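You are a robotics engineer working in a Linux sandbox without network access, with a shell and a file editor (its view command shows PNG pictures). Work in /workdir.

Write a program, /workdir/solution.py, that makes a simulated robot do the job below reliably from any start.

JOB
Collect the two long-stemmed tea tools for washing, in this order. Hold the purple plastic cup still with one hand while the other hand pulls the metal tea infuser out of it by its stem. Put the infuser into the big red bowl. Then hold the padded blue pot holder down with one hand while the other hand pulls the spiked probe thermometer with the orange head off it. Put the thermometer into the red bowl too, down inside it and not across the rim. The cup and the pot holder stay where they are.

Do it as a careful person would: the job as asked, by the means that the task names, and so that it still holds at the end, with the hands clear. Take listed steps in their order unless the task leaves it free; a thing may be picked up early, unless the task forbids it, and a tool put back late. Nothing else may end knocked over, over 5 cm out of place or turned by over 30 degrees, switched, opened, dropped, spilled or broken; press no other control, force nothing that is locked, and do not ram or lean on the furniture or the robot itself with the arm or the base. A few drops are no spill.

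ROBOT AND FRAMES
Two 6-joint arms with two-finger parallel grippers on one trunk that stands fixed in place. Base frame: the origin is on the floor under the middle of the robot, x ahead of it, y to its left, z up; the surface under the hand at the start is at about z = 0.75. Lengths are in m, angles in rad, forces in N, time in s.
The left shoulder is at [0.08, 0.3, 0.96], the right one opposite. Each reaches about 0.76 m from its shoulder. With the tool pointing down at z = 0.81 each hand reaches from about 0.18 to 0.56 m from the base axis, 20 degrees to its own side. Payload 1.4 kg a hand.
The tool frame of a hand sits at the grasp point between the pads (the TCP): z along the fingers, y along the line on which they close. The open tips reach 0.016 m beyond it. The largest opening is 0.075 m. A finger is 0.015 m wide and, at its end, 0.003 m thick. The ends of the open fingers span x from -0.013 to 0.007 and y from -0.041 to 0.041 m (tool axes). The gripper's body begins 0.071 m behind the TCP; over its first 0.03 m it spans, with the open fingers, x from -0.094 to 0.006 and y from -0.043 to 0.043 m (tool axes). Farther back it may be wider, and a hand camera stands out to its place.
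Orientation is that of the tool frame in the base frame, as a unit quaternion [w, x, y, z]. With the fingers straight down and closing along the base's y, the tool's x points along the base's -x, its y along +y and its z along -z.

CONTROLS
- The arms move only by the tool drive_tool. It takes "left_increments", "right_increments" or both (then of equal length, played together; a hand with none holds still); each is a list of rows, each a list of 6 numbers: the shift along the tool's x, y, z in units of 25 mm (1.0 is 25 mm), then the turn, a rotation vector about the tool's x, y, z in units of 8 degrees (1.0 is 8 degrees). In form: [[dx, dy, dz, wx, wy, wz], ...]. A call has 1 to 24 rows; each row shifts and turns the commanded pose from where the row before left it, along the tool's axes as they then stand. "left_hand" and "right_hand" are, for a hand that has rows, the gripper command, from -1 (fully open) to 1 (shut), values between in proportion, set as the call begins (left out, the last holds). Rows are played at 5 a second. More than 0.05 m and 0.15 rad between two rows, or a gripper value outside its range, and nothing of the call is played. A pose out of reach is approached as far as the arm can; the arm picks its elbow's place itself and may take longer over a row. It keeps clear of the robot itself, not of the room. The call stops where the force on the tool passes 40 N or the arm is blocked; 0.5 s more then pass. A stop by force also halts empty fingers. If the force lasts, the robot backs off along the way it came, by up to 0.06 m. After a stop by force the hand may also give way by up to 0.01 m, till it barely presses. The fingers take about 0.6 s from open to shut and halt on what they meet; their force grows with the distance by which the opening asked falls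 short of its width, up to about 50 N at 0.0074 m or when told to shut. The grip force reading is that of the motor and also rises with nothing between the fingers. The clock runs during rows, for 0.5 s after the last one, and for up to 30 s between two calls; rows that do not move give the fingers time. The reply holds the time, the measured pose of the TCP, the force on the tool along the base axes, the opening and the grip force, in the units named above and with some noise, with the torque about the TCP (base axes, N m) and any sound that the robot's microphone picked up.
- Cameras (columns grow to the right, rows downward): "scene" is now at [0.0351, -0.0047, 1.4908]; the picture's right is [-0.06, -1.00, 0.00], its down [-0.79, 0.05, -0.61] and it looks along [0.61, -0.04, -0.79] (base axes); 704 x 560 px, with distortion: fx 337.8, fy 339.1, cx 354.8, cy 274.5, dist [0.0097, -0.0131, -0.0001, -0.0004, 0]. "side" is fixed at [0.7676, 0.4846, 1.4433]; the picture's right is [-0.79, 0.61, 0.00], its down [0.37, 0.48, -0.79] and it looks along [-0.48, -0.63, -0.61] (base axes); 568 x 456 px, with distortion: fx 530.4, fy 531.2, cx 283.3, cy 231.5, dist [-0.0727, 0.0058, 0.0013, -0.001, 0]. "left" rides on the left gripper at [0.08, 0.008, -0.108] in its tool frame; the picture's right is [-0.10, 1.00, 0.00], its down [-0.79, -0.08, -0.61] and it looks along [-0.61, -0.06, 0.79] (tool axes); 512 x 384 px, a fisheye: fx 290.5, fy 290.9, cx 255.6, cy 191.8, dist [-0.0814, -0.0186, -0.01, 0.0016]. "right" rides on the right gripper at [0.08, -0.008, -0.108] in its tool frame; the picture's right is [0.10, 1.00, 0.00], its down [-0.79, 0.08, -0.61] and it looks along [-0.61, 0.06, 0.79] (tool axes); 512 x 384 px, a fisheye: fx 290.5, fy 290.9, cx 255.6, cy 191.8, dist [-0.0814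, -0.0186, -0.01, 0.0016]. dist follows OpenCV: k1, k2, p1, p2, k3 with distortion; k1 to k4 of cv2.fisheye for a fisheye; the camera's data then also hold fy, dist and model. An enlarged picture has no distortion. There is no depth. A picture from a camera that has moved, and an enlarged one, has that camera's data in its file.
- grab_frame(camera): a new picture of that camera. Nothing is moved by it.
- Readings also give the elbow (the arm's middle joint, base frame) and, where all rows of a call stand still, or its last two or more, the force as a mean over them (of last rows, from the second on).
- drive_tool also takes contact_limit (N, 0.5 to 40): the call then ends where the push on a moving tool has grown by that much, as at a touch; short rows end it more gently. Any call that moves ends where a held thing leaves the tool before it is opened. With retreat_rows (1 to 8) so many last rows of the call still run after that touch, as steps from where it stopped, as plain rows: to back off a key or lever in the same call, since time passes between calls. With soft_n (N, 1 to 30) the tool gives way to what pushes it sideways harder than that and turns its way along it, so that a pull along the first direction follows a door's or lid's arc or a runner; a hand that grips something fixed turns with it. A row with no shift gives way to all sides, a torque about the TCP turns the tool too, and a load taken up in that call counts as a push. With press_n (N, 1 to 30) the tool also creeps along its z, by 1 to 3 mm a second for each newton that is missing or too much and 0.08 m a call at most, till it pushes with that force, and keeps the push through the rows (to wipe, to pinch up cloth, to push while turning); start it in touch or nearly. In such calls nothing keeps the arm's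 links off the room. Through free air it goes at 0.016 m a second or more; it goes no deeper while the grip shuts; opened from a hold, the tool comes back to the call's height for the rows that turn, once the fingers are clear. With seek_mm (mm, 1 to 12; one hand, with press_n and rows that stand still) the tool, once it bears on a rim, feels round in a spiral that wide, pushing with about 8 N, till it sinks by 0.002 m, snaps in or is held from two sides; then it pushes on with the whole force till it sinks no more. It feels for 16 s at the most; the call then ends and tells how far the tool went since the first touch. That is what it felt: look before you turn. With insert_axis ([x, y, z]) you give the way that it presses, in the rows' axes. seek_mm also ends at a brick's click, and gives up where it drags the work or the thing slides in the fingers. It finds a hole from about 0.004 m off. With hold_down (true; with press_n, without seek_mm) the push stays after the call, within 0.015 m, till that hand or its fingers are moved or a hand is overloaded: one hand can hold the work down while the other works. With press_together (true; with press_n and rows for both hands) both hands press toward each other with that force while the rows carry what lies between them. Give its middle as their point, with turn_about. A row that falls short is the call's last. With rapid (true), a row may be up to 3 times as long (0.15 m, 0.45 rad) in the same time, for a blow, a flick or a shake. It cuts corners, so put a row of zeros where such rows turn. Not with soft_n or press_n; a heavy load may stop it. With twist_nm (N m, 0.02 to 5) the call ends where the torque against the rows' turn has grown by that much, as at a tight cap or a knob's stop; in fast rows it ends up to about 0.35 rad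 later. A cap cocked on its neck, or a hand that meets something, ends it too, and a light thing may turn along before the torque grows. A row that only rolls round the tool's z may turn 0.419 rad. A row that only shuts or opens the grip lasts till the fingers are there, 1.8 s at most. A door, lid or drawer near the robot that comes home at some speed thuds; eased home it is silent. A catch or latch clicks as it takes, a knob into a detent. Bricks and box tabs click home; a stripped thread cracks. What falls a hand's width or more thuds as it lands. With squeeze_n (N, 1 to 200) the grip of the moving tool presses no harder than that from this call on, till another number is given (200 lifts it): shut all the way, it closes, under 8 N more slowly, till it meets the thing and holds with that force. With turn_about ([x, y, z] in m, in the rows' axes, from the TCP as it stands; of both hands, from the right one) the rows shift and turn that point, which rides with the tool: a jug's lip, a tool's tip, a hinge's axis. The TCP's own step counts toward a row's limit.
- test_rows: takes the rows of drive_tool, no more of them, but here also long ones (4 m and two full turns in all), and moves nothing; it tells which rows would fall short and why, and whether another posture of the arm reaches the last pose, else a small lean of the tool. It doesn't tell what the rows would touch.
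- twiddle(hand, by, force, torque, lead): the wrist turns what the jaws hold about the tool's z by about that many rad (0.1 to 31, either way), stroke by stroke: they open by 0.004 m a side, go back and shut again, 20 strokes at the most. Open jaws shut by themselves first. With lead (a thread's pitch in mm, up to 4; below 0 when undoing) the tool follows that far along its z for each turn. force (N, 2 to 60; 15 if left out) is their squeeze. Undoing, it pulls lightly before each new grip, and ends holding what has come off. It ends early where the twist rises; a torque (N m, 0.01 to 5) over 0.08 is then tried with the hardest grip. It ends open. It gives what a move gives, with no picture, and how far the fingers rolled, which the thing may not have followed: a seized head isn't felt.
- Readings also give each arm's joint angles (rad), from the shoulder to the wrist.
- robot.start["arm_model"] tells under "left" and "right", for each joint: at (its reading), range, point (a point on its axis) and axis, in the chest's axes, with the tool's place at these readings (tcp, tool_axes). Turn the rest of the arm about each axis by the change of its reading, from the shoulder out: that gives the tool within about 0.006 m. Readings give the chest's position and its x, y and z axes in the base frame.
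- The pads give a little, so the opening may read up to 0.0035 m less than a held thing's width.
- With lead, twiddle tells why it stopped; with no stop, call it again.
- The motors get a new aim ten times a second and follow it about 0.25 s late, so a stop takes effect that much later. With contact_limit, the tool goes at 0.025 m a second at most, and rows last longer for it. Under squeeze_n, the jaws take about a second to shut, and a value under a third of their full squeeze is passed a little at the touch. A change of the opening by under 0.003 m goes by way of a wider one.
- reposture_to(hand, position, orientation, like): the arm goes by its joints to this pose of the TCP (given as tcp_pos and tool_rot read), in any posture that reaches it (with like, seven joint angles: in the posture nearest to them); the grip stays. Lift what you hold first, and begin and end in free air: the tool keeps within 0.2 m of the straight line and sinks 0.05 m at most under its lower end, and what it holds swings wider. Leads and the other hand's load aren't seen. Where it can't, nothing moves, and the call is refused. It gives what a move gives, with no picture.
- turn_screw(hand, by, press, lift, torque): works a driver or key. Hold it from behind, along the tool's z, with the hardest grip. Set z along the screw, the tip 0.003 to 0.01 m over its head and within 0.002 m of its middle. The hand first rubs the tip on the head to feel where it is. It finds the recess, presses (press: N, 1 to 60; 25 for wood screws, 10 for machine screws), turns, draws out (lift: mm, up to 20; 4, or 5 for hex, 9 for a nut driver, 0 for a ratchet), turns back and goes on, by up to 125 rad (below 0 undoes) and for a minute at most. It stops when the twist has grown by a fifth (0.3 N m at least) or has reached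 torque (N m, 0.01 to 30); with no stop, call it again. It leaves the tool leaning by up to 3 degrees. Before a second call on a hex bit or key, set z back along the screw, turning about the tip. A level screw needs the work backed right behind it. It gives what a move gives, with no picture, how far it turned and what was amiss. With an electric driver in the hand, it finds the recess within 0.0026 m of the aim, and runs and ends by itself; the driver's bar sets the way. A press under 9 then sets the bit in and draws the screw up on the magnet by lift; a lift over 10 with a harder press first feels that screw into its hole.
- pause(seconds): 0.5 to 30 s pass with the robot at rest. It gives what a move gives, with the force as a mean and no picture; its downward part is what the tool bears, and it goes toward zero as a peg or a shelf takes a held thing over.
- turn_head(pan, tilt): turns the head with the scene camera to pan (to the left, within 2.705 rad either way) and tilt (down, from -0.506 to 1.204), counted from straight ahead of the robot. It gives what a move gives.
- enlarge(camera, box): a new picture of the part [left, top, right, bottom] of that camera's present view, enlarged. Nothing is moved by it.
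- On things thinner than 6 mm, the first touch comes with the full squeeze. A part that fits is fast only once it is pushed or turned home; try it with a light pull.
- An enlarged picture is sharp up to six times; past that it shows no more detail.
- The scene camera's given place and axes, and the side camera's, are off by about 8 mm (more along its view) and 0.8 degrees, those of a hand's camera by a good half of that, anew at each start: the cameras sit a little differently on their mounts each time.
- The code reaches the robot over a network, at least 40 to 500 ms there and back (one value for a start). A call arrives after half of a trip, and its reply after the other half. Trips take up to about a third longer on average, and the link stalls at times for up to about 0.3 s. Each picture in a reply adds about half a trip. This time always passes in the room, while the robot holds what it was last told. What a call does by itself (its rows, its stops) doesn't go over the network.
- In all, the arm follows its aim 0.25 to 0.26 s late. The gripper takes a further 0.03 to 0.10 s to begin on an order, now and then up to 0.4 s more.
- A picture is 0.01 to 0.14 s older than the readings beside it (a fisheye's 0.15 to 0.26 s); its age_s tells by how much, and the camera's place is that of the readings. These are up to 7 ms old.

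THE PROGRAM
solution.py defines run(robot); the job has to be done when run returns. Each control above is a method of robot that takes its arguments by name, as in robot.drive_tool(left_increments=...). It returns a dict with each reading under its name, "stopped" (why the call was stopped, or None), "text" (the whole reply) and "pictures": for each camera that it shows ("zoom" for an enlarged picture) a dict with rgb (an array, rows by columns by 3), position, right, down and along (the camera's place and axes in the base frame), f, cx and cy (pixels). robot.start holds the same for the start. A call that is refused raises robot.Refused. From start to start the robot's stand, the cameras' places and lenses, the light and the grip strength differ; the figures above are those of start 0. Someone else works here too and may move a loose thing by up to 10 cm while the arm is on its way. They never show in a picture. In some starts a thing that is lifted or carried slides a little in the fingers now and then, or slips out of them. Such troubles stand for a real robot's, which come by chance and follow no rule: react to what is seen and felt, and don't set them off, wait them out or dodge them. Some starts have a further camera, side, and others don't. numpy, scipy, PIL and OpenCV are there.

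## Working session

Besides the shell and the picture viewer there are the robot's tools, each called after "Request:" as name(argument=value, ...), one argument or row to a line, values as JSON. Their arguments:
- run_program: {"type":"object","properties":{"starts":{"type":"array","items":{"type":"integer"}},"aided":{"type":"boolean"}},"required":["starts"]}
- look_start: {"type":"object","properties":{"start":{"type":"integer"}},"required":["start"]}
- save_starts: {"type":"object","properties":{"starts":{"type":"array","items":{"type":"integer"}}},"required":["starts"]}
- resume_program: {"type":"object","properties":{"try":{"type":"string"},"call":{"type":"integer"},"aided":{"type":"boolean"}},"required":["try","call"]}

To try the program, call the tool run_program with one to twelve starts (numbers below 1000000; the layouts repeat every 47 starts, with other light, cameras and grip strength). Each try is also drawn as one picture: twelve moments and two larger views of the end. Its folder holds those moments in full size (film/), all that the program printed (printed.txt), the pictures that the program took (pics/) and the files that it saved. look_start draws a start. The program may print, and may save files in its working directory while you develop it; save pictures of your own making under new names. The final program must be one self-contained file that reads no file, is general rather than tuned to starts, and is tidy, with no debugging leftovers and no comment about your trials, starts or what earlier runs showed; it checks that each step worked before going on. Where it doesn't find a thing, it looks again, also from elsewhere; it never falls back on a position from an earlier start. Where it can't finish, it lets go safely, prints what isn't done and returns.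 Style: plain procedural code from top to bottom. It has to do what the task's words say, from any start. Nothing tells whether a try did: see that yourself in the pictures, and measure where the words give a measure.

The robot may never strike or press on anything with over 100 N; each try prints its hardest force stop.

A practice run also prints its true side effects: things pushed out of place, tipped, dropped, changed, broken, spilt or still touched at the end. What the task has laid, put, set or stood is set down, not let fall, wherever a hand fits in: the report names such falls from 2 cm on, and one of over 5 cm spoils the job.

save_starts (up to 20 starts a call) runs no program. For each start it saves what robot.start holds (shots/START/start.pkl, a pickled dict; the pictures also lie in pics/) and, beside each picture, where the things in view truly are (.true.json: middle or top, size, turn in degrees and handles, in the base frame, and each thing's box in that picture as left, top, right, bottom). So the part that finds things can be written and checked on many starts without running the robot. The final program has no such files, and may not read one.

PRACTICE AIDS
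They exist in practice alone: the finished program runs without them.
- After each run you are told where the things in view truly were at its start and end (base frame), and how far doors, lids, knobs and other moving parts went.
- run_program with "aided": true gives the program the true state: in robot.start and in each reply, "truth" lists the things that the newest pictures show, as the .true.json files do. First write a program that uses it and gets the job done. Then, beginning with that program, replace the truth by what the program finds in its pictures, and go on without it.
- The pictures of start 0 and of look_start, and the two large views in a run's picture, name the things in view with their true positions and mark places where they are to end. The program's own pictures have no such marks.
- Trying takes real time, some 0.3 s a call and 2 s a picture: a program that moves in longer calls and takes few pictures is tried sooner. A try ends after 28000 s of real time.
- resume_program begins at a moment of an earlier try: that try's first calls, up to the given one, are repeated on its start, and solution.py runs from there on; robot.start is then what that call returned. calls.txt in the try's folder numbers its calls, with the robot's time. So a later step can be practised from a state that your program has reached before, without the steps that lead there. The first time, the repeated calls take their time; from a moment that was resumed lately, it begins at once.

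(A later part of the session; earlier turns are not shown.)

```bash
cd /workdir && cat src/5_job.py src/debug.py
```

```text
# ---------------------------------------------------------------- the job

def layout():
    return np.array([place(name)[0] for name in things()])


def changed(before):
    return np.linalg.norm(layout() - before, axis=1).max() > 0.02


def park(robot, hand):
    if np.abs(joints(hand) - park_posture(hand)).max() > 0.1:
        travel(robot, hand, park_posture(hand))


def find_things(robot):
    """Finds the things with the head camera, from other directions too if need be."""
    for pan, tilt in ((0, 0.92), (0.4, 0.85), (-0.4, 0.85), (0, 0.7)):
        face(robot, pan, tilt)
        if len(survey(robot)) == len(things()):
            return
        for name in things():
            spot(S['overview'], name)
    if not S['found'] >= set(things()):
        raise Trouble('not found: ' + ', '.join(sorted(set(things()) - S['found'])))


def cup_pose(heading, pitch, height):
    return place('cup')[0] + height * UP - 0.012 * level(heading), frame(heading, pitch)


def stem_pose(heading, pitch):
    R = frame(heading, pitch)
    return place('cup')[0] + (0.004 + STEM_GRIP) * UP - 0.007 * R[:, 2], R


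def plan_pull():
    """How the left hand holds the cup and how the right hand takes the stem, so that both fit."""
    def cost(v):
        q, miss = posture('left', *cup_pose(*v[:3]))
        left = parts('left', q, 0.066)
        p, R = cup_pose(*v[:3])
        gaps = [room(np.vstack(left[:2]), ['cup']), room(np.vstack(left[2:]))]
        misses = [miss, solve('left', p - 0.04 * level(v[0]), R, q)[1]]
        p, R = stem_pose(*v[3:])
        q = S['model']['right']['at']
        for height, opening in ((0, 0.026), (0.035, 0.026), (0.07, 0.026), (0.11, 0.006)):
            q, miss = solve('right', p + height * UP, R, q)
            right = body('right', q, opening)
            gaps += [room(right, ['infuser']), gap(right, np.vstack(left))]
            misses.append(miss)
        return penalty(gaps, misses) + 4 * (v[2] - 0.05)

    v, value = search(cost, [(-100, -35), (15, 38), (0.05, 0.066), (-5, 55), (2, 13)])
    print('plan_pull', v.round(3), round(value, 2))
    return v[:3], v[3:]


def hold_cup(robot):
    """Closes the left hand lightly on the cup; returns how the right hand is to take the stem."""
    open_to(robot, 'left', OPEN)
    for _ in range(5):
        before = layout()
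        hold, pull = plan_pull()
        p, R = cup_pose(*hold)
        travel(robot, 'left', posture('left', p - 0.09 * level(hold[0]) + 0.11 * UP, frame(hold[0], 48))[0])
        seen = look(robot, 'left')
        if 'cup' in seen and not changed(before):
            p, R = cup_pose(*hold)
            travel(robot, 'left', posture('left', p - 0.04 * level(hold[0]) + 0.006 * UP, R)[0])
            seen = look(robot, 'left')
        if 'cup' not in seen or changed(before):
            survey(robot)
            continue
        hold, pull = plan_pull()
        p, R = cup_pose(*hold)
        straight(robot, 'left', p - 0.025 * level(hold[0]), R)
        if 'cup' not in look(robot, 'left') or changed(before):
            survey(robot)
            continue
        straight(robot, 'left', *cup_pose(*hold), step=0.006, within=0.004)
        width = grip(robot, 'left', 9)
        print('cup width', width)
        if 0.052 < width < 0.072:
            S['P'] = loosened(S['P'], 'cup', 0.003, 0)
            look(robot, 'left')
            return pull
        leave_cup(robot)
    raise Trouble('the cup could not be held')


def leave_cup(robot):
    open_to(robot, 'left', OPEN)
    p, R = pose('left')
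    straight(robot, 'left', p - 0.05 * unit(R[:, 2] * [1, 1, 0]) + 0.01 * UP, R, step=0.008)


def load(hand, name, shape):
    """Notes that a tool, which lay at a known place, now rides in a hand."""
    p, R = pose(hand)
    S['load'][hand] = moved(S['lying'].pop(name), -p @ R, R.T)
    S[name] = hand


def pull_infuser(robot):
    pull = hold_cup(robot)
    open_to(robot, 'right', 0.028)
    for back, height, pitch in ((0.2, 0.12, 50), (0.09, 0.08, 30), (0, 0.052, pull[1])):
        p = stem_pose(*pull)[0]
        travel(robot, 'right', posture('right', p - back * level(pull[0]) + height * UP, frame(pull[0], pitch))[0])
        look(robot, 'right')
    straight(robot, 'right', *stem_pose(*pull), step=0.006)
    look(robot, 'right')
    p, R = stem_pose(*pull)
    if np.linalg.norm(pose('right')[0] - p) > 0.003:
        straight(robot, 'right', p, R, step=0.006, within=0.003)
    width = grip(robot, 'right', 40)
    print('stem width', width)
    take(robot, 'right')
    load('right', 'infuser', INFUSER)
    p, R = pose('right')
    straight(robot, 'right', p + 0.112 * UP, R, step=0.006)
    take(robot, 'right')
    leave_cup(robot)
    park(robot, 'left')


def own_frame(spheres, shape):
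    """Origin and axes of a tool's shape, given its spheres somewhere else."""
    a, b = shape[:, :3] - shape[:, :3].mean(0), spheres[:, :3] - spheres[:, :3].mean(0)
    R = Rotation.align_vectors(b, a)[0].as_matrix()
    return spheres[:, :3].mean(0) - R @ shape[:, :3].mean(0), R


def resting(shape, heading, slope, aside):
    """Origin and axes of a tool that lies at a slope in the bowl, as low as it can."""
    R = turn([0, 0, np.radians(heading)]) @ turn([0, -np.radians(slope), 0])
    spheres = moved(shape, aside * R[:, 1], R)
    shifts = np.outer(np.linspace(-0.1, 0.0, 101), level(heading))
    r = np.linalg.norm(spheres[:, :2] + shifts[:, None, :2], axis=2)
    wall = np.interp(r + 0.7 * spheres[:, 3], *BOWL_INSIDE.T, right=1)
    heights = (wall + 0.8 * spheres[:, 3] - spheres[:, 2]).max(1)
    return place('bowl')[0] + aside * R[:, 1] + shifts[heights.argmin()] + (heights.min() + 0.002) * UP, R


def lay_pose(hand, shape, heading, slope, aside, lean):
    origin, R = resting(shape, heading, slope, aside)
    held_at, held_axes = own_frame(S['load'][hand], shape)
    across = held_axes[:, 0]
    upward = unit(across[2] * across - UP)
    tool = R @ turn([np.radians(lean), 0, 0]) @ np.array([across, np.cross(upward, across), upward])
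    return origin - tool @ held_at, tool


def lay_in_bowl(robot, hand, name, shape, slopes, opening):
    def cost(v):
        p, R = lay_pose(hand, shape, *v)
        q, miss = posture(hand, p, R)
        groups = parts(hand, q, opening)
        q, miss_above = solve(hand, p + 0.07 * UP, R, q)
        gaps = [room(np.vstack(groups[:-1])), room(body(hand, q)), room(groups[-1], ['bowl', 'table']) + 0.006]
        return penalty(gaps, [miss, miss_above]) + 0.01 * (v[1] - slopes[0]) + 2e-4 * v[3] ** 2 + 200 * v[2] ** 2

    for _ in range(4):
        before = layout()
        v, value = search(cost, [(-180, 180), slopes, (-0.015, 0.015), (-25, 25)], 240)
        print('lay', v.round(3), round(value, 2))
        p, R = lay_pose(hand, shape, *v)
        travel(robot, hand, posture(hand, p + 0.1 * UP, R)[0])
        if 'bowl' in look(robot, hand) and not changed(before):
            p, R = lay_pose(hand, shape, *v)
            straight(robot, hand, p + 0.035 * UP, R)
            if 'bowl' in look(robot, hand) and not changed(before):
                break
        survey(robot)
    else:
        raise Trouble('the bowl was not seen')
    straight(robot, hand, *lay_pose(hand, shape, *v), step=0.005, within=0.004)
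    take(robot, hand)
    S['lying'][name] = moved(S['load'].pop(hand), *pose(hand))
    S[name] = 'bowl'
    open_to(robot, hand, opening)
    take(robot, hand)
    p, R = pose(hand)
    straight(robot, hand, p + 0.07 * UP, R)
    take(robot, hand)
    park(robot, hand)


def press_pose(u, v, heading, pitch):
    foot, axes = place('pad')
    R = frame(heading, pitch)
    return foot + axes @ [u, v, PAD_TOP] - R @ [0.007, 0, 0.016], R


def head_pose(pitch):
    foot, axes = place('head')
    R = frame(heading_of(axes[:, 0]), pitch)
    p = foot - 0.004 * axes[:, 0]
    return p + (0.002 - (R @ [0.007, 0, 0.016])[2]) * UP, R


def plan_lift():
    """Where the right hand presses on the pot holder and how the left hand takes the thermometer."""
    def cost(v):
        q, miss = posture('right', *press_pose(*v[:4]))
        right = parts('right', q, 0)
        gaps, misses = [room(np.vstack(right[:2]), ['pad', 'table']) - 0.006, room(np.vstack(right[2:]))], [miss]
        q, miss = posture('left', *head_pose(v[4]))
        left = parts('left', q, 0.05)
        gaps += [room(np.vstack(left[2:])), gap(np.vstack(left), np.vstack(right)) - 0.01]
        lifted = S['lying']['thermometer'] + [0, 0, 0.04, 0]
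        gaps.append(gap(lifted, np.vstack(right)) - 0.006)
        return penalty(gaps, misses + [miss]) + 3e-4 * (v[4] - 74) ** 2 + 3e-4 * (v[3] - 60) ** 2 + 20 * (v[0] ** 2 + v[1] ** 2)

    v, value = search(cost, [(-0.06, 0.06), (-0.06, 0.06), (-20, 90), (42, 75), (60, 85)], 240)
    print('plan_lift', v.round(3), round(value, 2))
    return v[:4], v[4]


def lift_thermometer(robot):
    survey(robot)
    press, pitch = plan_lift()
    open_to(robot, 'right', 0)
    p, R = press_pose(*press)
    travel(robot, 'right', posture('right', p + 0.07 * UP, R)[0])
    look(robot, 'right')
    survey(robot)
    p, R = press_pose(*press)
    straight(robot, 'right', p + 0.006 * UP, R, step=0.008)
    call(robot, right_increments=[[0.0] * 6] * 10, press_n=5, hold_down=True, insert_axis=(-UP @ R).tolist())
    print(S['now']['text'], pose('right')[0] - p)
    S['slack']['right'] = np.zeros(7)
    open_to(robot, 'left', 0.05)
    for height in (0.09, 0.035):
        p, R = head_pose(pitch)
        travel(robot, 'left', posture('left', p + height * UP - 0.3 * height * level(heading_of(R[:, 2])), R)[0])
        look(robot, 'left')
    straight(robot, 'left', *head_pose(pitch), step=0.006, within=0.003)
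    look(robot, 'left')
    width = grip(robot, 'left', 30)
    print('head width', width)
    look(robot, 'left')
    load('left', 'thermometer', THERMOMETER)
    p, R = pose('left')
    straight(robot, 'left', p + 0.04 * UP - 0.03 * unit(R[:, 2] * [1, 1, 0]), R, step=0.006)
    take(robot, 'left')
    print(S['now']['text'])
    p, R = pose('right')
    straight(robot, 'right', p + 0.03 * UP - 0.03 * R[:, 2], R)
    park(robot, 'right')


def begin(robot):
    start = robot.start
    S.update(now=start, chest=np.array(start['chest position']), x=np.zeros(52), P=np.eye(52), load={}, lying={},
             found=set(), infuser='cup', thermometer='out', slack={hand: np.zeros(7) for hand in OTHER},
             model={hand: {key: np.array(value, float) for key, value in start['arm_model'][hand].items()} for hand in OTHER})
    S['eye'] = {hand: find_eye(hand, start['pictures'][hand]) for hand in OTHER}
    for hand in OTHER:
        reset(hand, 0, ARM_SPREAD)
        p, R = pose(hand)
        drive(robot, hand, [posture(hand, p + 0.07 * UP, R)[0], park_posture(hand)])


def run(robot):
    begin(robot)
    find_things(robot)
    pull_infuser(robot)
    lay_in_bowl(robot, 'right', 'infuser', INFUSER, (16, 32), 0.026)
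    lift_thermometer(robot)
    lay_in_bowl(robot, 'left', 'thermometer', THERMOMETER, (12, 18), 0.04)
    table_picture(robot)


# ================= development hooks =================
import pickle as _pk, time as _time, traceback as _tb
_LOG = []
class _Rec:
    def __init__(self, robot):
        self._r = robot; self.start = robot.start; self.Refused = robot.Refused; self.n = 0
    def __getattr__(self, name):
        f = getattr(self._r, name)
        def g(**k):
            r = f(**k); self.n += 1; S['n'] = self.n
            if r.get('truth'): S['truth'] = {**S.get('truth', {}), **{t['name']: t for t in r['truth'] if 'centre' in t}}
            if r.get('stopped'): print('   [%d] STOPPED' % self.n, r['stopped'])
            _LOG.append((name, k, dict(r)))
            return r
        return g
_absorb = absorb
_fit = fit
def fit(picture, seen, P):
    r = _fit(picture, seen, P); S['fits'].append((round(r[0]), {k: round(float(v), 1) for k, v in r[3].items()})); return r
def absorb(picture, names):
    S['fits'] = []; x0 = S['x'].copy(); t = _time.process_time()
    h = picture['camera']; p0 = pose(h)[0] if h != 'scene' else 0
    r = _absorb(picture, names)
    d = {n: (1000 * (S['x'] - x0)[SLOT[n]][:3]).round().astype(int).tolist() for n in r}
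    print('   [%s] %s' % (S.get('n'), h), 'dtcp', (1000 * (pose(h)[0] - p0)).round().tolist() if h != 'scene' else '', d, S['fits'][:1], len(S['fits']), S['fits'][-1:] if len(S['fits']) > 1 else '')
    return r
_straight = straight
def straight(robot, hand, p, R, **k):
    _straight(robot, hand, p, R, **k)
    a, b = pose(hand)
    print('   [%s] straight %s' % (S.get('n'), hand), p.round(3), 'err', (1000 * (a - p)).round(1), np.degrees(turn_vector(b @ R.T)).round(1), 'room %.3f gap %.3f' % (room(np.vstack(parts(hand, joints(hand), 0.03)[2:8])), gap(body('left'), body('right'))))
_run = run
def run(robot):
    np.set_printoptions(suppress=True, linewidth=200)
    try:
        _run(_Rec(robot))
    except Exception:
        print(_tb.format_exc())
    print('cpu', _time.process_time(), 'est', {n: S['x'][SLOT[n]].round(4).tolist() for n in ('cup', 'bowl', 'pad', 'head')})
    _pk.dump((dict(robot.start), _LOG), open('log.pkl', 'wb'))
```

```bash
cd /workdir && cat dev/fake.py dev/replay.py dev/show.py; ls runs; ls runs/007_start1 runs/007_start1/*|head -80; cat runs/007_start1/printed.txt
```

```text
"""kinematic stand-in with flat-colour pictures, to catch coding and planning errors"""
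import pickle,sys,time,glob,copy,numpy as np,cv2
from scipy.spatial.transform import Rotation
src=''.join(open(f).read() for f in sorted(glob.glob('/workdir/src/[0-9]_*.py')))
def module(debug=False):
    g={};exec(compile(src+(open('/workdir/src/debug.py').read().replace("_pk.dump(","(lambda *a:0)(").replace("open('log.pkl', 'wb')","0") if debug else ''),'solution.py','exec'),g);return g
class Fake:
    class Refused(Exception):pass
    def __init__(s,n,seed,move=None):
        s.T=T=module();s.start=st=pickle.load(open(f'/workdir/shots/{n}/start.pkl','rb'));S=s.S=T['S'];rng=np.random.default_rng(seed)
        S.update(now=dict(st),chest=np.array(st['chest position']),x=np.zeros(len(T['SLOT']) and max(v.stop for v in T['SLOT'].values())),load={},lying={},infuser='cup',thermometer='out',model={h:{k:np.array(v,float) for k,v in st['arm_model'][h].items()} for h in('left','right')})
        S['eye']={h:T['find_eye'](h,st['pictures'][h]) for h in('left','right')}
        cup=np.array([(0.61,0.05),(0.66,0.15),(0.61,0.15),(0.66,0.10),(0.61,0.10)][n%5]);SL=T['SLOT']
        for h in('left','right'):S['x'][SL[h]][:9]=rng.normal(size=9)*T['ARM_SPREAD'][:9]*0.7
        S['x'][SL['scene']]=rng.normal(size=6)*T['SCENE_SPREAD']*0.6
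        S['x'][SL['cup']]=[*cup,0.75,0];S['x'][SL['bowl']]=[*(cup+[-0.16,-0.2]),0.754,0]
        S['x'][SL['pad']]=[*(cup+[-0.191,0.019]),0.75,0];S['x'][SL['head']]=[*(cup+[-0.18,0.064]),0.762,-np.pi/2]
        s.move=move;T['update_lying']();s.n=0;s.worst={};s.head=(0,0.92)
    def reply(s,**k): return dict(copy.copy(s.S['now']),**{'stopped':None,'text':'','pictures':{},**k})
    def turn_head(s,pan,tilt): s.head=pan,tilt;return s.reply()
    def pause(s,seconds): return s.reply()
    def drive_tool(s,**k):
        T,S=s.T,s.S;s.n+=1
        for h in('left','right'):
            rows=k.get(h+'_increments')
            if rows is None:continue
            assert 1<=len(rows)<=24
            if h+'_hand' in k:
                w=(1-k[h+'_hand'])/2*0.075;p,R=T['pose'](h)
                if h in S['load'] and w>S['now'][h+'_gripper_width']:
                    nm='infuser' if S['infuser']==h else 'thermometer';S['lying'][nm]=T['moved'](S['load'].pop(h),p,R);S[nm]='bowl';print('   FAKE release',nm,'gap to bowl %.4f'%T['room'](S['lying'][nm],['infuser','thermometer','table']))
                if 'squeeze_n' in k and w==0:
                    for nm,P,ww in(('cup',T['place']('cup')[0]+[0,0,0.06],0.063),('infuser',T['place']('cup')[0]+[0,0,0.112],0.004),('thermometer',T['place']('head')[0]+[0,0,0.016],0.026)):
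                        if np.linalg.norm(P-p)<0.025:
                            w=ww;print('   FAKE grip',nm,((P-p)@R*1000).round(1))
                            if nm!='cup':S['load'][h]=T['moved'](S['lying'].pop(nm),-p@R,R.T);S[nm]=h
                S['now'][h+'_gripper_width']=w
            q=T['joints'](h);slack=s.__dict__.setdefault(h,np.zeros(7));aim=q+slack;p,R=T['chain'](h,aim)[:2]
            if 'press_n' in k: rows=[list(np.array(k['insert_axis'])*(T['pose'](h)[0][2]-0.762-0.016)/0.025)+[0,0,0]]
            for r in rows:
                r=np.array(r);assert np.linalg.norm(r[:3])*0.025<=0.05 and np.linalg.norm(r[3:])*np.radians(8)<=0.15
                p=p+R@r[:3]*0.025;R=R@T['turn'](r[3:]*np.radians(8))
                for it in range(8):
                    a,A,pts,ax=T['chain'](h,aim);J=np.vstack([np.cross(ax,a-pts).T,0.2*ax.T])
                    aim=aim+np.insert(np.linalg.solve(J.T@J+1e-6*np.eye(6),J.T@np.r_[p-a,0.2*T['turn_vector'](R@A.T)]),2,0)
                b=T['friction_band'](h,q);q=np.clip(q,aim-b,aim+b);S['now'][h+'_joint angles']=q.round(3)
                g=T['parts'](h,q,S['now'][h+'_gripper_width']);o=T['body'](T['OTHER'][h])
                for nm,v in(('body',T['room'](np.vstack(g[2:8]))),('fingers',T['room'](np.vstack(g[:2]),['cup','infuser','thermometer','pad','table'])),('hands',T['gap'](np.vstack(g),o))):
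                    if v<s.worst.get((h,nm),(1,))[0]:s.worst[h,nm]=(round(float(v),4),s.n)
            s.__dict__[h]=aim-q
            if s.move:
                nm,d=s.move;P=T['place'](nm)[0]
                if np.linalg.norm(T['pose'](h)[0]-P)<0.17:
                    for m in(['pad','head'] if nm=='pad' else [nm]):S['x'][T['SLOT'][m]][:2]+=d
                    T['update_lying']();s.move=None;print('   FAKE moved',nm,d)
        return s.reply()
    def draw(s,pic,cam):
        T,S=s.T,s.S;pic=dict(pic,camera=cam);im=np.zeros(pic['rgb'].shape,np.uint8);im[:]=(110,85,75);pos=T['viewpoint'](pic)[0]
        it=[(9,T['shape_at']('pad'),(50,90,200)),(np.linalg.norm(T['place']('cup')[0]-pos),T['shape_at']('cup'),(90,50,120)),(np.linalg.norm(T['place']('bowl')[0]-pos),T['shape_at']('bowl'),(200,60,40))]
        if S['thermometer']=='out':
            d=np.linalg.norm(T['place']('head')[0]-pos);it+=[(d,T['shape_at']('head'),(200,60,40)),(d,T['skin'](S['lying']['thermometer'][-12:]),(150,150,150))]
        for h in('left','right'):
            g=T['parts'](h,T['joints'](h),S['now'][h+'_gripper_width'])
            it+=[(np.linalg.norm(x[:,:3].mean(0)-pos),T['skin'](x),(40,40,40)) for x in(g[:3]+g[8:] if h==cam else g)]
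        for d,P,c in sorted(it,key=lambda x:-x[0]):im[cv2.erode(T['silhouette'](pic,P),np.ones((2,2),np.uint8))>0]=c
        pic['rgb']=im;del pic['camera'];return pic
    def scene(s):
        R=s.T['frame'](np.degrees(s.head[0]),np.degrees(s.head[1]))
        return dict(rgb=np.zeros((560,704,3),np.uint8),position=np.array([0.035,0,1.49]),right=-R[:,1],down=R[:,0],along=R[:,2],f=338.,cx=352.,cy=280.)
    def grab_frame(s,camera): return s.reply(pictures={camera:s.draw(s.scene() if camera=='scene' else s.start['pictures'][camera],camera)})
    def enlarge(s,camera,box):
        c=s.scene();k=704/(box[2]-box[0]);c.update(f=338*k,cx=(352-box[0])*k,cy=(280-box[1])*k,rgb=np.zeros((int((box[3]-box[1])*k),704,3),np.uint8))
        return s.reply(pictures={'zoom':s.draw(c,camera)})
if __name__=='__main__':
    mv=(sys.argv[3],np.array(sys.argv[4:6],float)) if len(sys.argv)>3 else None
    f=Fake(int(sys.argv[1]),int(sys.argv[2]),mv);module(True)['run'](f);print(f.worst)
"""feeds a logged try to the estimator; overlays for chosen calls"""
import pickle,sys,glob,numpy as np,cv2
from PIL import Image
np.set_printoptions(suppress=True,linewidth=200,precision=3)
src=''.join(open(f).read() for f in sorted(glob.glob('/workdir/src/[0-9]_*.py')))+open('/workdir/src/debug.py').read()
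exec(compile(src,'solution.py','exec'),globals())
def overlay(pic,k=2,arms=True):
    im=cv2.resize((255*(pic['rgb']/255.)**0.6).astype(np.uint8),None,fx=k,fy=k,interpolation=cv2.INTER_CUBIC)
    pos,ax=viewpoint(pic)
    def dots(P,c):
        Q=(P-pos)@ax.T;Q=Q[Q[:,2]>0.4*np.linalg.norm(Q,axis=1)]
        for u,v in (to_pixels(pic,Q)+0.5)*k-0.5:cv2.circle(im,(int(round(u)),int(round(v))),1,c,-1)
    for n in things():dots(shape_at(n),(0,255,0))
    for s in S['lying'].values():dots(s[:,:3],(255,255,255))
    if arms:
      for h in OTHER:
        g=parts(h,joints(h),S['now'][h+'_gripper_width'])
        for x,c in zip(g[:3]+[g[4]]+g[8:],[(255,255,0),(255,128,0),(0,255,255),(255,0,255),(255,255,255)]):
            if h!=pic['camera'] or arms>1:dots(x[:,:3],c)
    for n,r in outlines(pic,things()).items():
        for u,v in (to_pixels(pic,r)+0.5)*k-0.5:cv2.circle(im,(int(round(u)),int(round(v))),2,(255,0,0) if n=='cup' else (0,0,255),-1)
    return im
def replay(run,upto=999,each=None):
    st,log=pickle.load(open(f'/workdir/runs/{run}/log.pkl','rb'))
    class R0: start=st
    d=globals()['drive'];globals()['drive']=lambda *a,**k:0
    begin(R0);globals()['drive']=d
    for i,(n,k,r) in enumerate(log[:upto],1):
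        S['n']=i
        if 'left_tcp_pos' in r:S['now']=r
        if n=='turn_head':reset('scene',0,SCENE_SPREAD)
        if n=='drive_tool' and 'squeeze_n' in k and k.get('right_hand')==1 and S['infuser']=='cup' and r['right_gripper_width']>0.002:load('right','infuser',INFUSER)
        elif n=='drive_tool' and 'squeeze_n' in k and k.get('left_hand')==1 and 0.02<r['left_gripper_width']<0.035 and S['thermometer']=='out':load('left','thermometer',THERMOMETER)
        elif n=='drive_tool':
            for h in OTHER:
                if h in S['load'] and k.get(h+'_hand',1)<1:
                    nm='infuser' if S['infuser']==h else 'thermometer';S['lying'][nm]=moved(S['load'].pop(h),*pose(h));S[nm]='bowl'
        if n in('grab_frame','enlarge'):
            pic=dict(r['pictures']['zoom' if n=='enlarge' else k['camera']],camera=k['camera']);pic['colours']=colour_masks(pic)
            if k['camera']=='scene':
                if n=='grab_frame':S['overview']=pic;continue
                for nm in things():spot(pic,nm)
                absorb(pic,things())
            else:absorb(pic,[x for x in things() if x!='pad'])
            if each:each(i,pic)
if __name__=='__main__':
    want=[int(a) for a in sys.argv[2:]];ims=[]
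    replay(sys.argv[1],max(want),lambda i,pic:i in want and ims.append(overlay(pic)))
    H=max(i.shape[0] for i in ims);W=max(i.shape[1] for i in ims);c=2 if len(ims)>1 else 1
    M=np.zeros((H*((len(ims)+c-1)//c),W*c,3),np.uint8)
    for j,im in enumerate(ims):M[j//c*H:j//c*H+im.shape[0],j%c*W:j%c*W+im.shape[1]]=im
    Image.fromarray(M).save('/workdir/dev/m.png')
import pickle,sys,numpy as np
np.set_printoptions(suppress=True,linewidth=200,precision=3)
st,log=pickle.load(open(f'runs/{sys.argv[1]}/log.pkl','rb'))
h=sys.argv[2]
for i in range(int(sys.argv[3]),int(sys.argv[4])+1):
    n,k,r=log[i-1]
    rows=k.get(h+'_increments')
    print(i,n,{a:(b if 'incr' not in a else len(b)) for a,b in k.items()},'sum',np.sum(rows,0) if rows else '')
    if n=='drive_tool':
        print('      t',r['t'],r[h+'_tcp_pos'],r[h+'_joint angles'],'F',r[h+'_ft_force'],r[h+'_gripper_width'],[l for l in r['text'].split('\n') if not l.startswith(('left','right','chest','head','t:'))])
002_start0
003_start0
004_start1
004_start5
005_start1
005_start3
006_start10
006_start6
006_start9
007_start0
007_start1
runs/007_start1/calls.txt
runs/007_start1/film.png
runs/007_start1/log.pkl
runs/007_start1/printed.txt
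runs/007_start1/solution.py

runs/007_start1:
calls.txt
film
film.png
log.pkl
pics
printed.txt
solution.py

runs/007_start1/film:
00_0s.png
01_8s.png
02_34s.png
03_47s.png
04_66s.png
05_84s.png
06_103s.png
07_114s.png
08_137s.png
09_159s.png
10_192s.png
11_212s.png

runs/007_start1/pics:
000_left.json
000_left.png
000_right.json
000_right.png
000_scene.json
000_scene.png
000_side.json
000_side.png
005_scene.json
005_scene.png
006_zoom.json
006_zoom.png
010_left.json
010_left.png
012_left.json
012_left.png
015_left.json
015_left.png
020_left.json
020_left.png
024_right.json
024_right.png
026_right.json
026_right.png
029_right.json
029_right.png
031_right.json
031_right.png
038_right.json
038_right.png
042_right.json
042_right.png
050_right.json
050_right.png
051_zoom.json
051_zoom.png
054_right.json
054_right.png
056_right.json
056_right.png
060_right.json
060_right.png
062_right.json
062_right.png
065_right.json
065_right.png
068_zoom.json
068_zoom.png
074_right.json
074_right.png
   [5] scene dtcp  {'cup': [3, -10, 0], 'bowl': [-12, -1, 0], 'pad': [46, -3, 0], 'head': [7, -3, -1]} [(45, {'cup': 0.5, 'bowl': 1.0, 'pad': 0.2, 'head': 0.6})] 1 
plan_pull [-77.62   24.179   0.062  32.872   5.425] 1.24
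   [8] left dtcp [-4.0, 6.0, 1.0] {'cup': [6, -11, 0], 'bowl': [4, -9, 0], 'head': [7, -9, 0]} [(18, {'cup': 0.4, 'bowl': 0.5, 'head': 0.4})] 1 
   [10] left dtcp [-1.0, 2.0, -1.0] {'cup': [1, 0, 0], 'bowl': [0, 0, 0]} [(25, {'cup': 0.5, 'bowl': 0.9})] 1 
plan_pull [-76.52   22.178   0.066  29.009   9.903] 1.28
   [11] straight left [0.649 0.19  0.816] err [ 2.4 -1.4  6.7] [-0.  -0.9 -0.2] room 0.016 gap 0.507
   [12] left dtcp [-0.0, -0.0, -1.0] {'cup': [-1, -1, 0], 'bowl': [-1, -1, 0]} [(16, {'cup': 0.5, 'bowl': 0.5})] 1 
   [14] straight left [0.655 0.165 0.816] err [ 1.   0.8 -0. ] [-0.1 -0.3  0.1] room 0.009 gap 0.506
cup width 0.0655
   [16] left dtcp [-0.0, -2.0, 0.0] {'cup': [1, 2, 0], 'bowl': [0, 0, 0]} [(24, {'cup': 0.4, 'bowl': 0.5})] 1 
   [19] right dtcp [-4.0, -6.0, -7.0] {'cup': [0, 0, 0], 'bowl': [1, 0, 0], 'head': [1, 1, 0]} [(39, {'cup': 0.8, 'bowl': 0.6, 'head': 1.0})] 1 
   [21] right dtcp [-2.0, 3.0, -2.0] {'cup': [-2, -2, 0], 'bowl': [-3, -1, 0]} [(15, {'cup': 0.7, 'bowl': 0.4})] 1 
   [23] right dtcp [0.0, -1.0, -4.0] {'cup': [0, 1, 0]} [(12, {'cup': 0.4})] 1 
   [24] straight right [0.651 0.151 0.863] err [ 7.4  8.1 53.2] [ 5.9 -6.2  0. ] room 0.030 gap 0.010
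   [25] right dtcp [0.0, -0.0, 2.0] {'cup': [6, 10, -2]} [(27, {'cup': 0.4})] 2 [(5, {'cup': 0.4})]
   [28] straight right [0.658 0.161 0.861] err [ -1.   -3.8 -11.9] [-2.1  2.2 -0.2] room 0.013 gap -0.001
stem width 0.005
   [32] straight right [0.656 0.159 0.961] err [ -5.1  -0.9 -52.4] [-2.7  3.6  0.4] room 0.012 gap 0.011
   [35] straight left [0.642 0.211 0.824] err [-0.5 -2.5 -5.4] [0.6 0.4 0.3] room 0.014 gap 0.031
lay [119.501  20.72   -0.001  -1.827] 0.07
   [39] right dtcp [-1.0, 1.0, 2.0] {'cup': [-20, -8, 0], 'bowl': [1, 2, 0]} [(30, {'cup': 0.8, 'bowl': 0.5})] 1 
   [40] scene dtcp  {'cup': [5, -2, 1], 'bowl': [3, 2, -1], 'pad': [0, 2, 0], 'head': [0, 2, 0]} [(64, {'cup': 0.5, 'bowl': 1.6, 'pad': 0.3, 'head': 0.2})] 5 [(62, {'cup': 0.5, 'bowl': 1.6, 'pad': 0.3, 'head': 0.4})]
lay [119.501  20.72   -0.001  -1.827] 0.07
   [42] right dtcp [1.0, -1.0, -1.0] {'cup': [-1, 0, 1], 'bowl': [-1, 0, 0]} [(17, {'cup': 0.6, 'bowl': 0.5})] 1 
   [43] straight right [ 0.484 -0.018  0.857] err [-17.6 -13.2   6.2] [-2.4  3.3 -0.4] room 0.030 gap 0.275
   [44] right dtcp [1.0, 1.0, 1.0] {'cup': [0, -1, 0], 'bowl': [-1, 0, 0]} [(23, {'cup': 0.3, 'bowl': 0.9})] 1 
   [46] straight right [ 0.483 -0.018  0.822] err [-0.8 -1.2 -1.7] [-0.1 -0.1  0.1] room 0.030 gap 0.282
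   [50] straight right [ 0.482 -0.02   0.89 ] err [ 0.1 -0.4  0. ] [ 0.1 -0.4 -0. ] room 0.030 gap 0.271
   [53] scene dtcp  {'cup': [1, 0, 0], 'bowl': [0, 0, 0], 'pad': [0, 0, 0], 'head': [0, 0, 0]} [(49, {'cup': 0.6, 'bowl': 1.5, 'pad': 0.2, 'head': 0.8})] 5 [(48, {'cup': 0.7, 'bowl': 1.5, 'pad': 0.2, 'head': 0.9})]
plan_lift [-0.06   0.012 -2.646 42.    85.   ] 0.38
   [57] right dtcp [-2.0, -0.0, -1.0] {'cup': [1, 1, -1], 'bowl': [0, -1, 0], 'head': [0, 0, 0]} [(80, {'cup': 1.2, 'bowl': 0.6, 'head': 1.1})] 4 [(77, {'cup': 1.1, 'bowl': 0.6, 'head': 1.4})]
   [58] scene dtcp  {'cup': [1, 0, 0], 'bowl': [0, 0, 0], 'pad': [0, 0, 0]} [(39, {'cup': 0.7, 'bowl': 1.3, 'pad': 0.1})] 1 
   [59] straight right [0.397 0.188 0.785] err [ 1.6  1.8 -2.4] [ 0.5 -0.5 -0.3] room 0.025 gap 0.079
t: 128.5
left_tcp_pos: [0.3439, 0.3719, 1.0006]
left_tool_rot: [0.139, 0.014, 0.99, 0.0]
left_ft_force: [2.1, -0.6, -0.6]
left_mean force: [2.16, 0.39, 0.7]
left_ft_torque: [-0.01, -0.05, 0.0]
left_gripper_width: 0.075
left_grip_force: 0.0
left_joint angles: [-0.25, -0.007, 0.0, 1.738, 1.14, 1.497, -0.267]
left_elbow: [0.0781, 0.3039, 1.224]
right_tcp_pos: [0.4067, 0.205, 0.7853]
right_tool_rot: [0.427, 0.041, 0.903, 0.035]
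right_ft_force: [-4.6, -5.7, 4.5]
right_mean force: [-2.95, -4.94, 3.77]
right_still pressing with: 5
right_ft_torque: [0.0, 0.05, 0.02]
right_gripper_width: 0.0003
right_grip_force: 0.1
right_joint angles: [1.112, 1.248, 0.0, 0.785, 0.581, 2.32, 0.991]
right_elbow: [0.18, -0.058, 1.0438]
right joints allow a turn about the tool's z of: [1.047, -0.524]
chest position: [0.0001, -0.0001, 0.9601]
chest axes: [[1.0, 0.0, 0.0], [0.0, 1.0, 0.0], [0.0, 0.0, 1.0]]
head pan, tilt: [0.0, 0.918] [ 0.0083935   0.01128791 -0.00080539]
   [63] left dtcp [2.0, 1.0, 1.0] {'cup': [-2, 0, 0], 'bowl': [0, 0, 0], 'head': [0, -1, 0]} [(19, {'cup': 0.4, 'bowl': 0.5, 'head': 0.3})] 1 
   [65] left dtcp [-1.0, 1.0, -0.0] {'cup': [0, 0, 0], 'bowl': [0, 0, 0], 'head': [0, 0, 0]} [(18, {'cup': 0.5, 'bowl': 0.6, 'head': 0.3})] 1 
   [66] straight left [0.476 0.223 0.78 ] err [-2.3  0.7 -1.5] [0.6 0.4 0.3] room 0.030 gap 0.012
   [67] left dtcp [-1.0, 0.0, -1.0] {'cup': [0, 0, 0], 'head': [0, -1, 0]} [(9, {'cup': 0.5, 'head': 0.4})] 1 
head width 0.0274
   [69] left dtcp [1.0, 0.0, 1.0] {'cup': [0, 0, 0], 'head': [0, 0, 0]} [(8, {'cup': 0.4, 'head': 0.3})] 1 
   [70] straight left [0.475 0.254 0.818] err [ -7.2  -1.7 -11.1] [0.2 2.2 0.5] room 0.030 gap 0.007
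t: 150.2
left_tcp_pos: [0.4723, 0.2438, 0.8061]
left_tool_rot: [0.011, 0.714, 0.699, -0.038]
left_ft_force: [3.3, -0.9, -4.2]
left_ft_torque: [0.04, -0.06, 0.05]
left_gripper_width: 0.0274
left_grip_force: 30.3
left_joint angles: [0.209, 0.747, 0.0, 1.494, 0.923, 1.496, -1.384]
left_elbow: [0.2548, 0.2592, 1.1541]
right_tcp_pos: [0.4121, 0.2122, 0.7839]
right_tool_rot: [0.442, 0.05, 0.895, 0.045]
right_ft_force: [-0.7, -0.7, 6.1]
right_still pressing with: 5
right_ft_torque: [-0.14, 0.03, 0.04]
right_gripper_width: 0.0003
right_grip_force: 0.1
right_joint angles: [1.114, 1.271, 0.0, 0.764, 0.541, 2.342, 0.99]
right_elbow: [0.1799, -0.0558, 1.0382]
left joints allow a turn about the tool's z of: [0.524, -3.491]
chest position: [-0.0, -0.0001, 0.9601]
chest axes: [[1.0, 0.0, 0.0001], [0.0, 1.0, 0.0], [-0.0001, 0.0, 1.0]]
head pan, tilt: [0.0, 0.918]
   [72] straight right [0.387 0.205 0.825] err [ -6.1 -19.3 -42.6] [-5.8  4.   0.3] room 0.024 gap 0.028
lay [ 8.373 12.    -0.004 -3.049] 0.13
   [76] left dtcp [-2.0, -0.0, -2.0] {'cup': [0, -1, 0], 'bowl': [0, 0, 0]} [(39, {'cup': 0.5, 'bowl': 1.0})] 3 [(32, {'cup': 0.4, 'bowl': 0.9})]
   [77] straight left [ 0.441 -0.058  0.851] err [ 0.6 -1.3  0.5] [-0.4 -0.6  0.1] room 0.030 gap 0.220
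   [78] left dtcp [0.0, -1.0, 1.0] {'cup': [0, 0, 0]} [(54, {'cup': 0.4, 'bowl': 2.3})] 4 [(6, {'cup': 0.3})]
   [79] scene dtcp  {'cup': [1, -1, 0], 'bowl': [0, -1, 0], 'pad': [-1, -2, 0]} [(51, {'cup': 0.5, 'bowl': 1.9, 'pad': 0.6})] 4 [(45, {'cup': 0.5, 'bowl': 1.9, 'pad': 0.1})]
lay [ 3.322 12.    -0.006 -5.97 ] 0.14
   [81] left dtcp [-2.0, -2.0, -2.0] {'cup': [0, 0, 0], 'bowl': [0, 0, 0]} [(35, {'cup': 0.6, 'bowl': 1.0})] 3 [(25, {'cup': 0.5, 'bowl': 0.7})]
   [82] straight left [ 0.441 -0.056  0.852] err [-0.  -0.2 -3.5] [ 0.3  0.3 -0.2] room 0.030 gap 0.233
   [83] left dtcp [1.0, 1.0, 2.0] {'cup': [0, 0, 0]} [(45, {'cup': 0.5, 'bowl': 2.0})] 4 [(7, {'cup': 0.5})]
   [84] scene dtcp  {'cup': [0, 0, 0], 'bowl': [0, -1, 0], 'pad': [0, -1, 0]} [(51, {'cup': 0.6, 'bowl': 1.4, 'pad': 0.3})] 4 [(49, {'cup': 0.6, 'bowl': 1.4, 'pad': 0.1})]
lay [ 1.226 12.632 -0.004 -3.71 ] 0.14
   [86] left dtcp [0.0, 1.0, -2.0] {'cup': [0, 0, 0], 'bowl': [0, 0, 0]} [(29, {'cup': 0.7, 'bowl': 0.8})] 1 
   [87] straight left [ 0.442 -0.054  0.852] err [-1.7  1.5 -6.3] [ 0.6  0.7 -0.3] room 0.030 gap 0.228
   [88] left dtcp [-1.0, -0.0, 2.0] {'cup': [0, 0, 0]} [(46, {'cup': 0.6, 'bowl': 2.2})] 4 [(10, {'cup': 0.6})]
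   [89] scene dtcp  {'cup': [0, 0, 0], 'bowl': [0, 0, 0], 'pad': [0, -1, 0]} [(55, {'cup': 0.7, 'bowl': 1.3, 'pad': 0.2})] 4 [(55, {'cup': 0.7, 'bowl': 1.3, 'pad': 0.1})]
lay [ 7.424 12.192 -0.004 -4.261] 0.13
   [91] left dtcp [1.0, 1.0, -2.0] {'cup': [0, 0, 0], 'bowl': [0, 0, 0]} [(38, {'cup': 0.6, 'bowl': 1.1})] 3 [(32, {'cup': 0.6, 'bowl': 0.8})]
   [92] straight left [ 0.441 -0.06   0.852] err [ 3.2 -4.   7. ] [-0.7 -0.7  0.3] room 0.030 gap 0.219
   [93] left dtcp [-1.0, -0.0, 1.0] {'cup': [0, 0, 0], 'bowl': [0, 0, 0]} [(48, {'cup': 0.7, 'bowl': 1.7})] 3 [(47, {'cup': 0.7, 'bowl': 1.8})]
   [96] straight left [ 0.441 -0.06   0.817] err [1.8 0.1 7.5] [-0.4 -0.4  0.2] room 0.030 gap 0.229
   [100] straight left [ 0.441 -0.058  0.87 ] err [-2.3  0.6 -5.8] [ 0.2  0.2 -0.3] room 0.030 gap 0.219
cpu 38.212736709 est {'cup': [0.649, 0.1514, 0.7484, -0.0082], 'bowl': [0.4971, -0.049, 0.7537, 0.5722], 'pad': [0.4613, 0.1688, 0.751, 0.0128], 'head': [0.4752, 0.2164, 0.7615, 4.711]}
```

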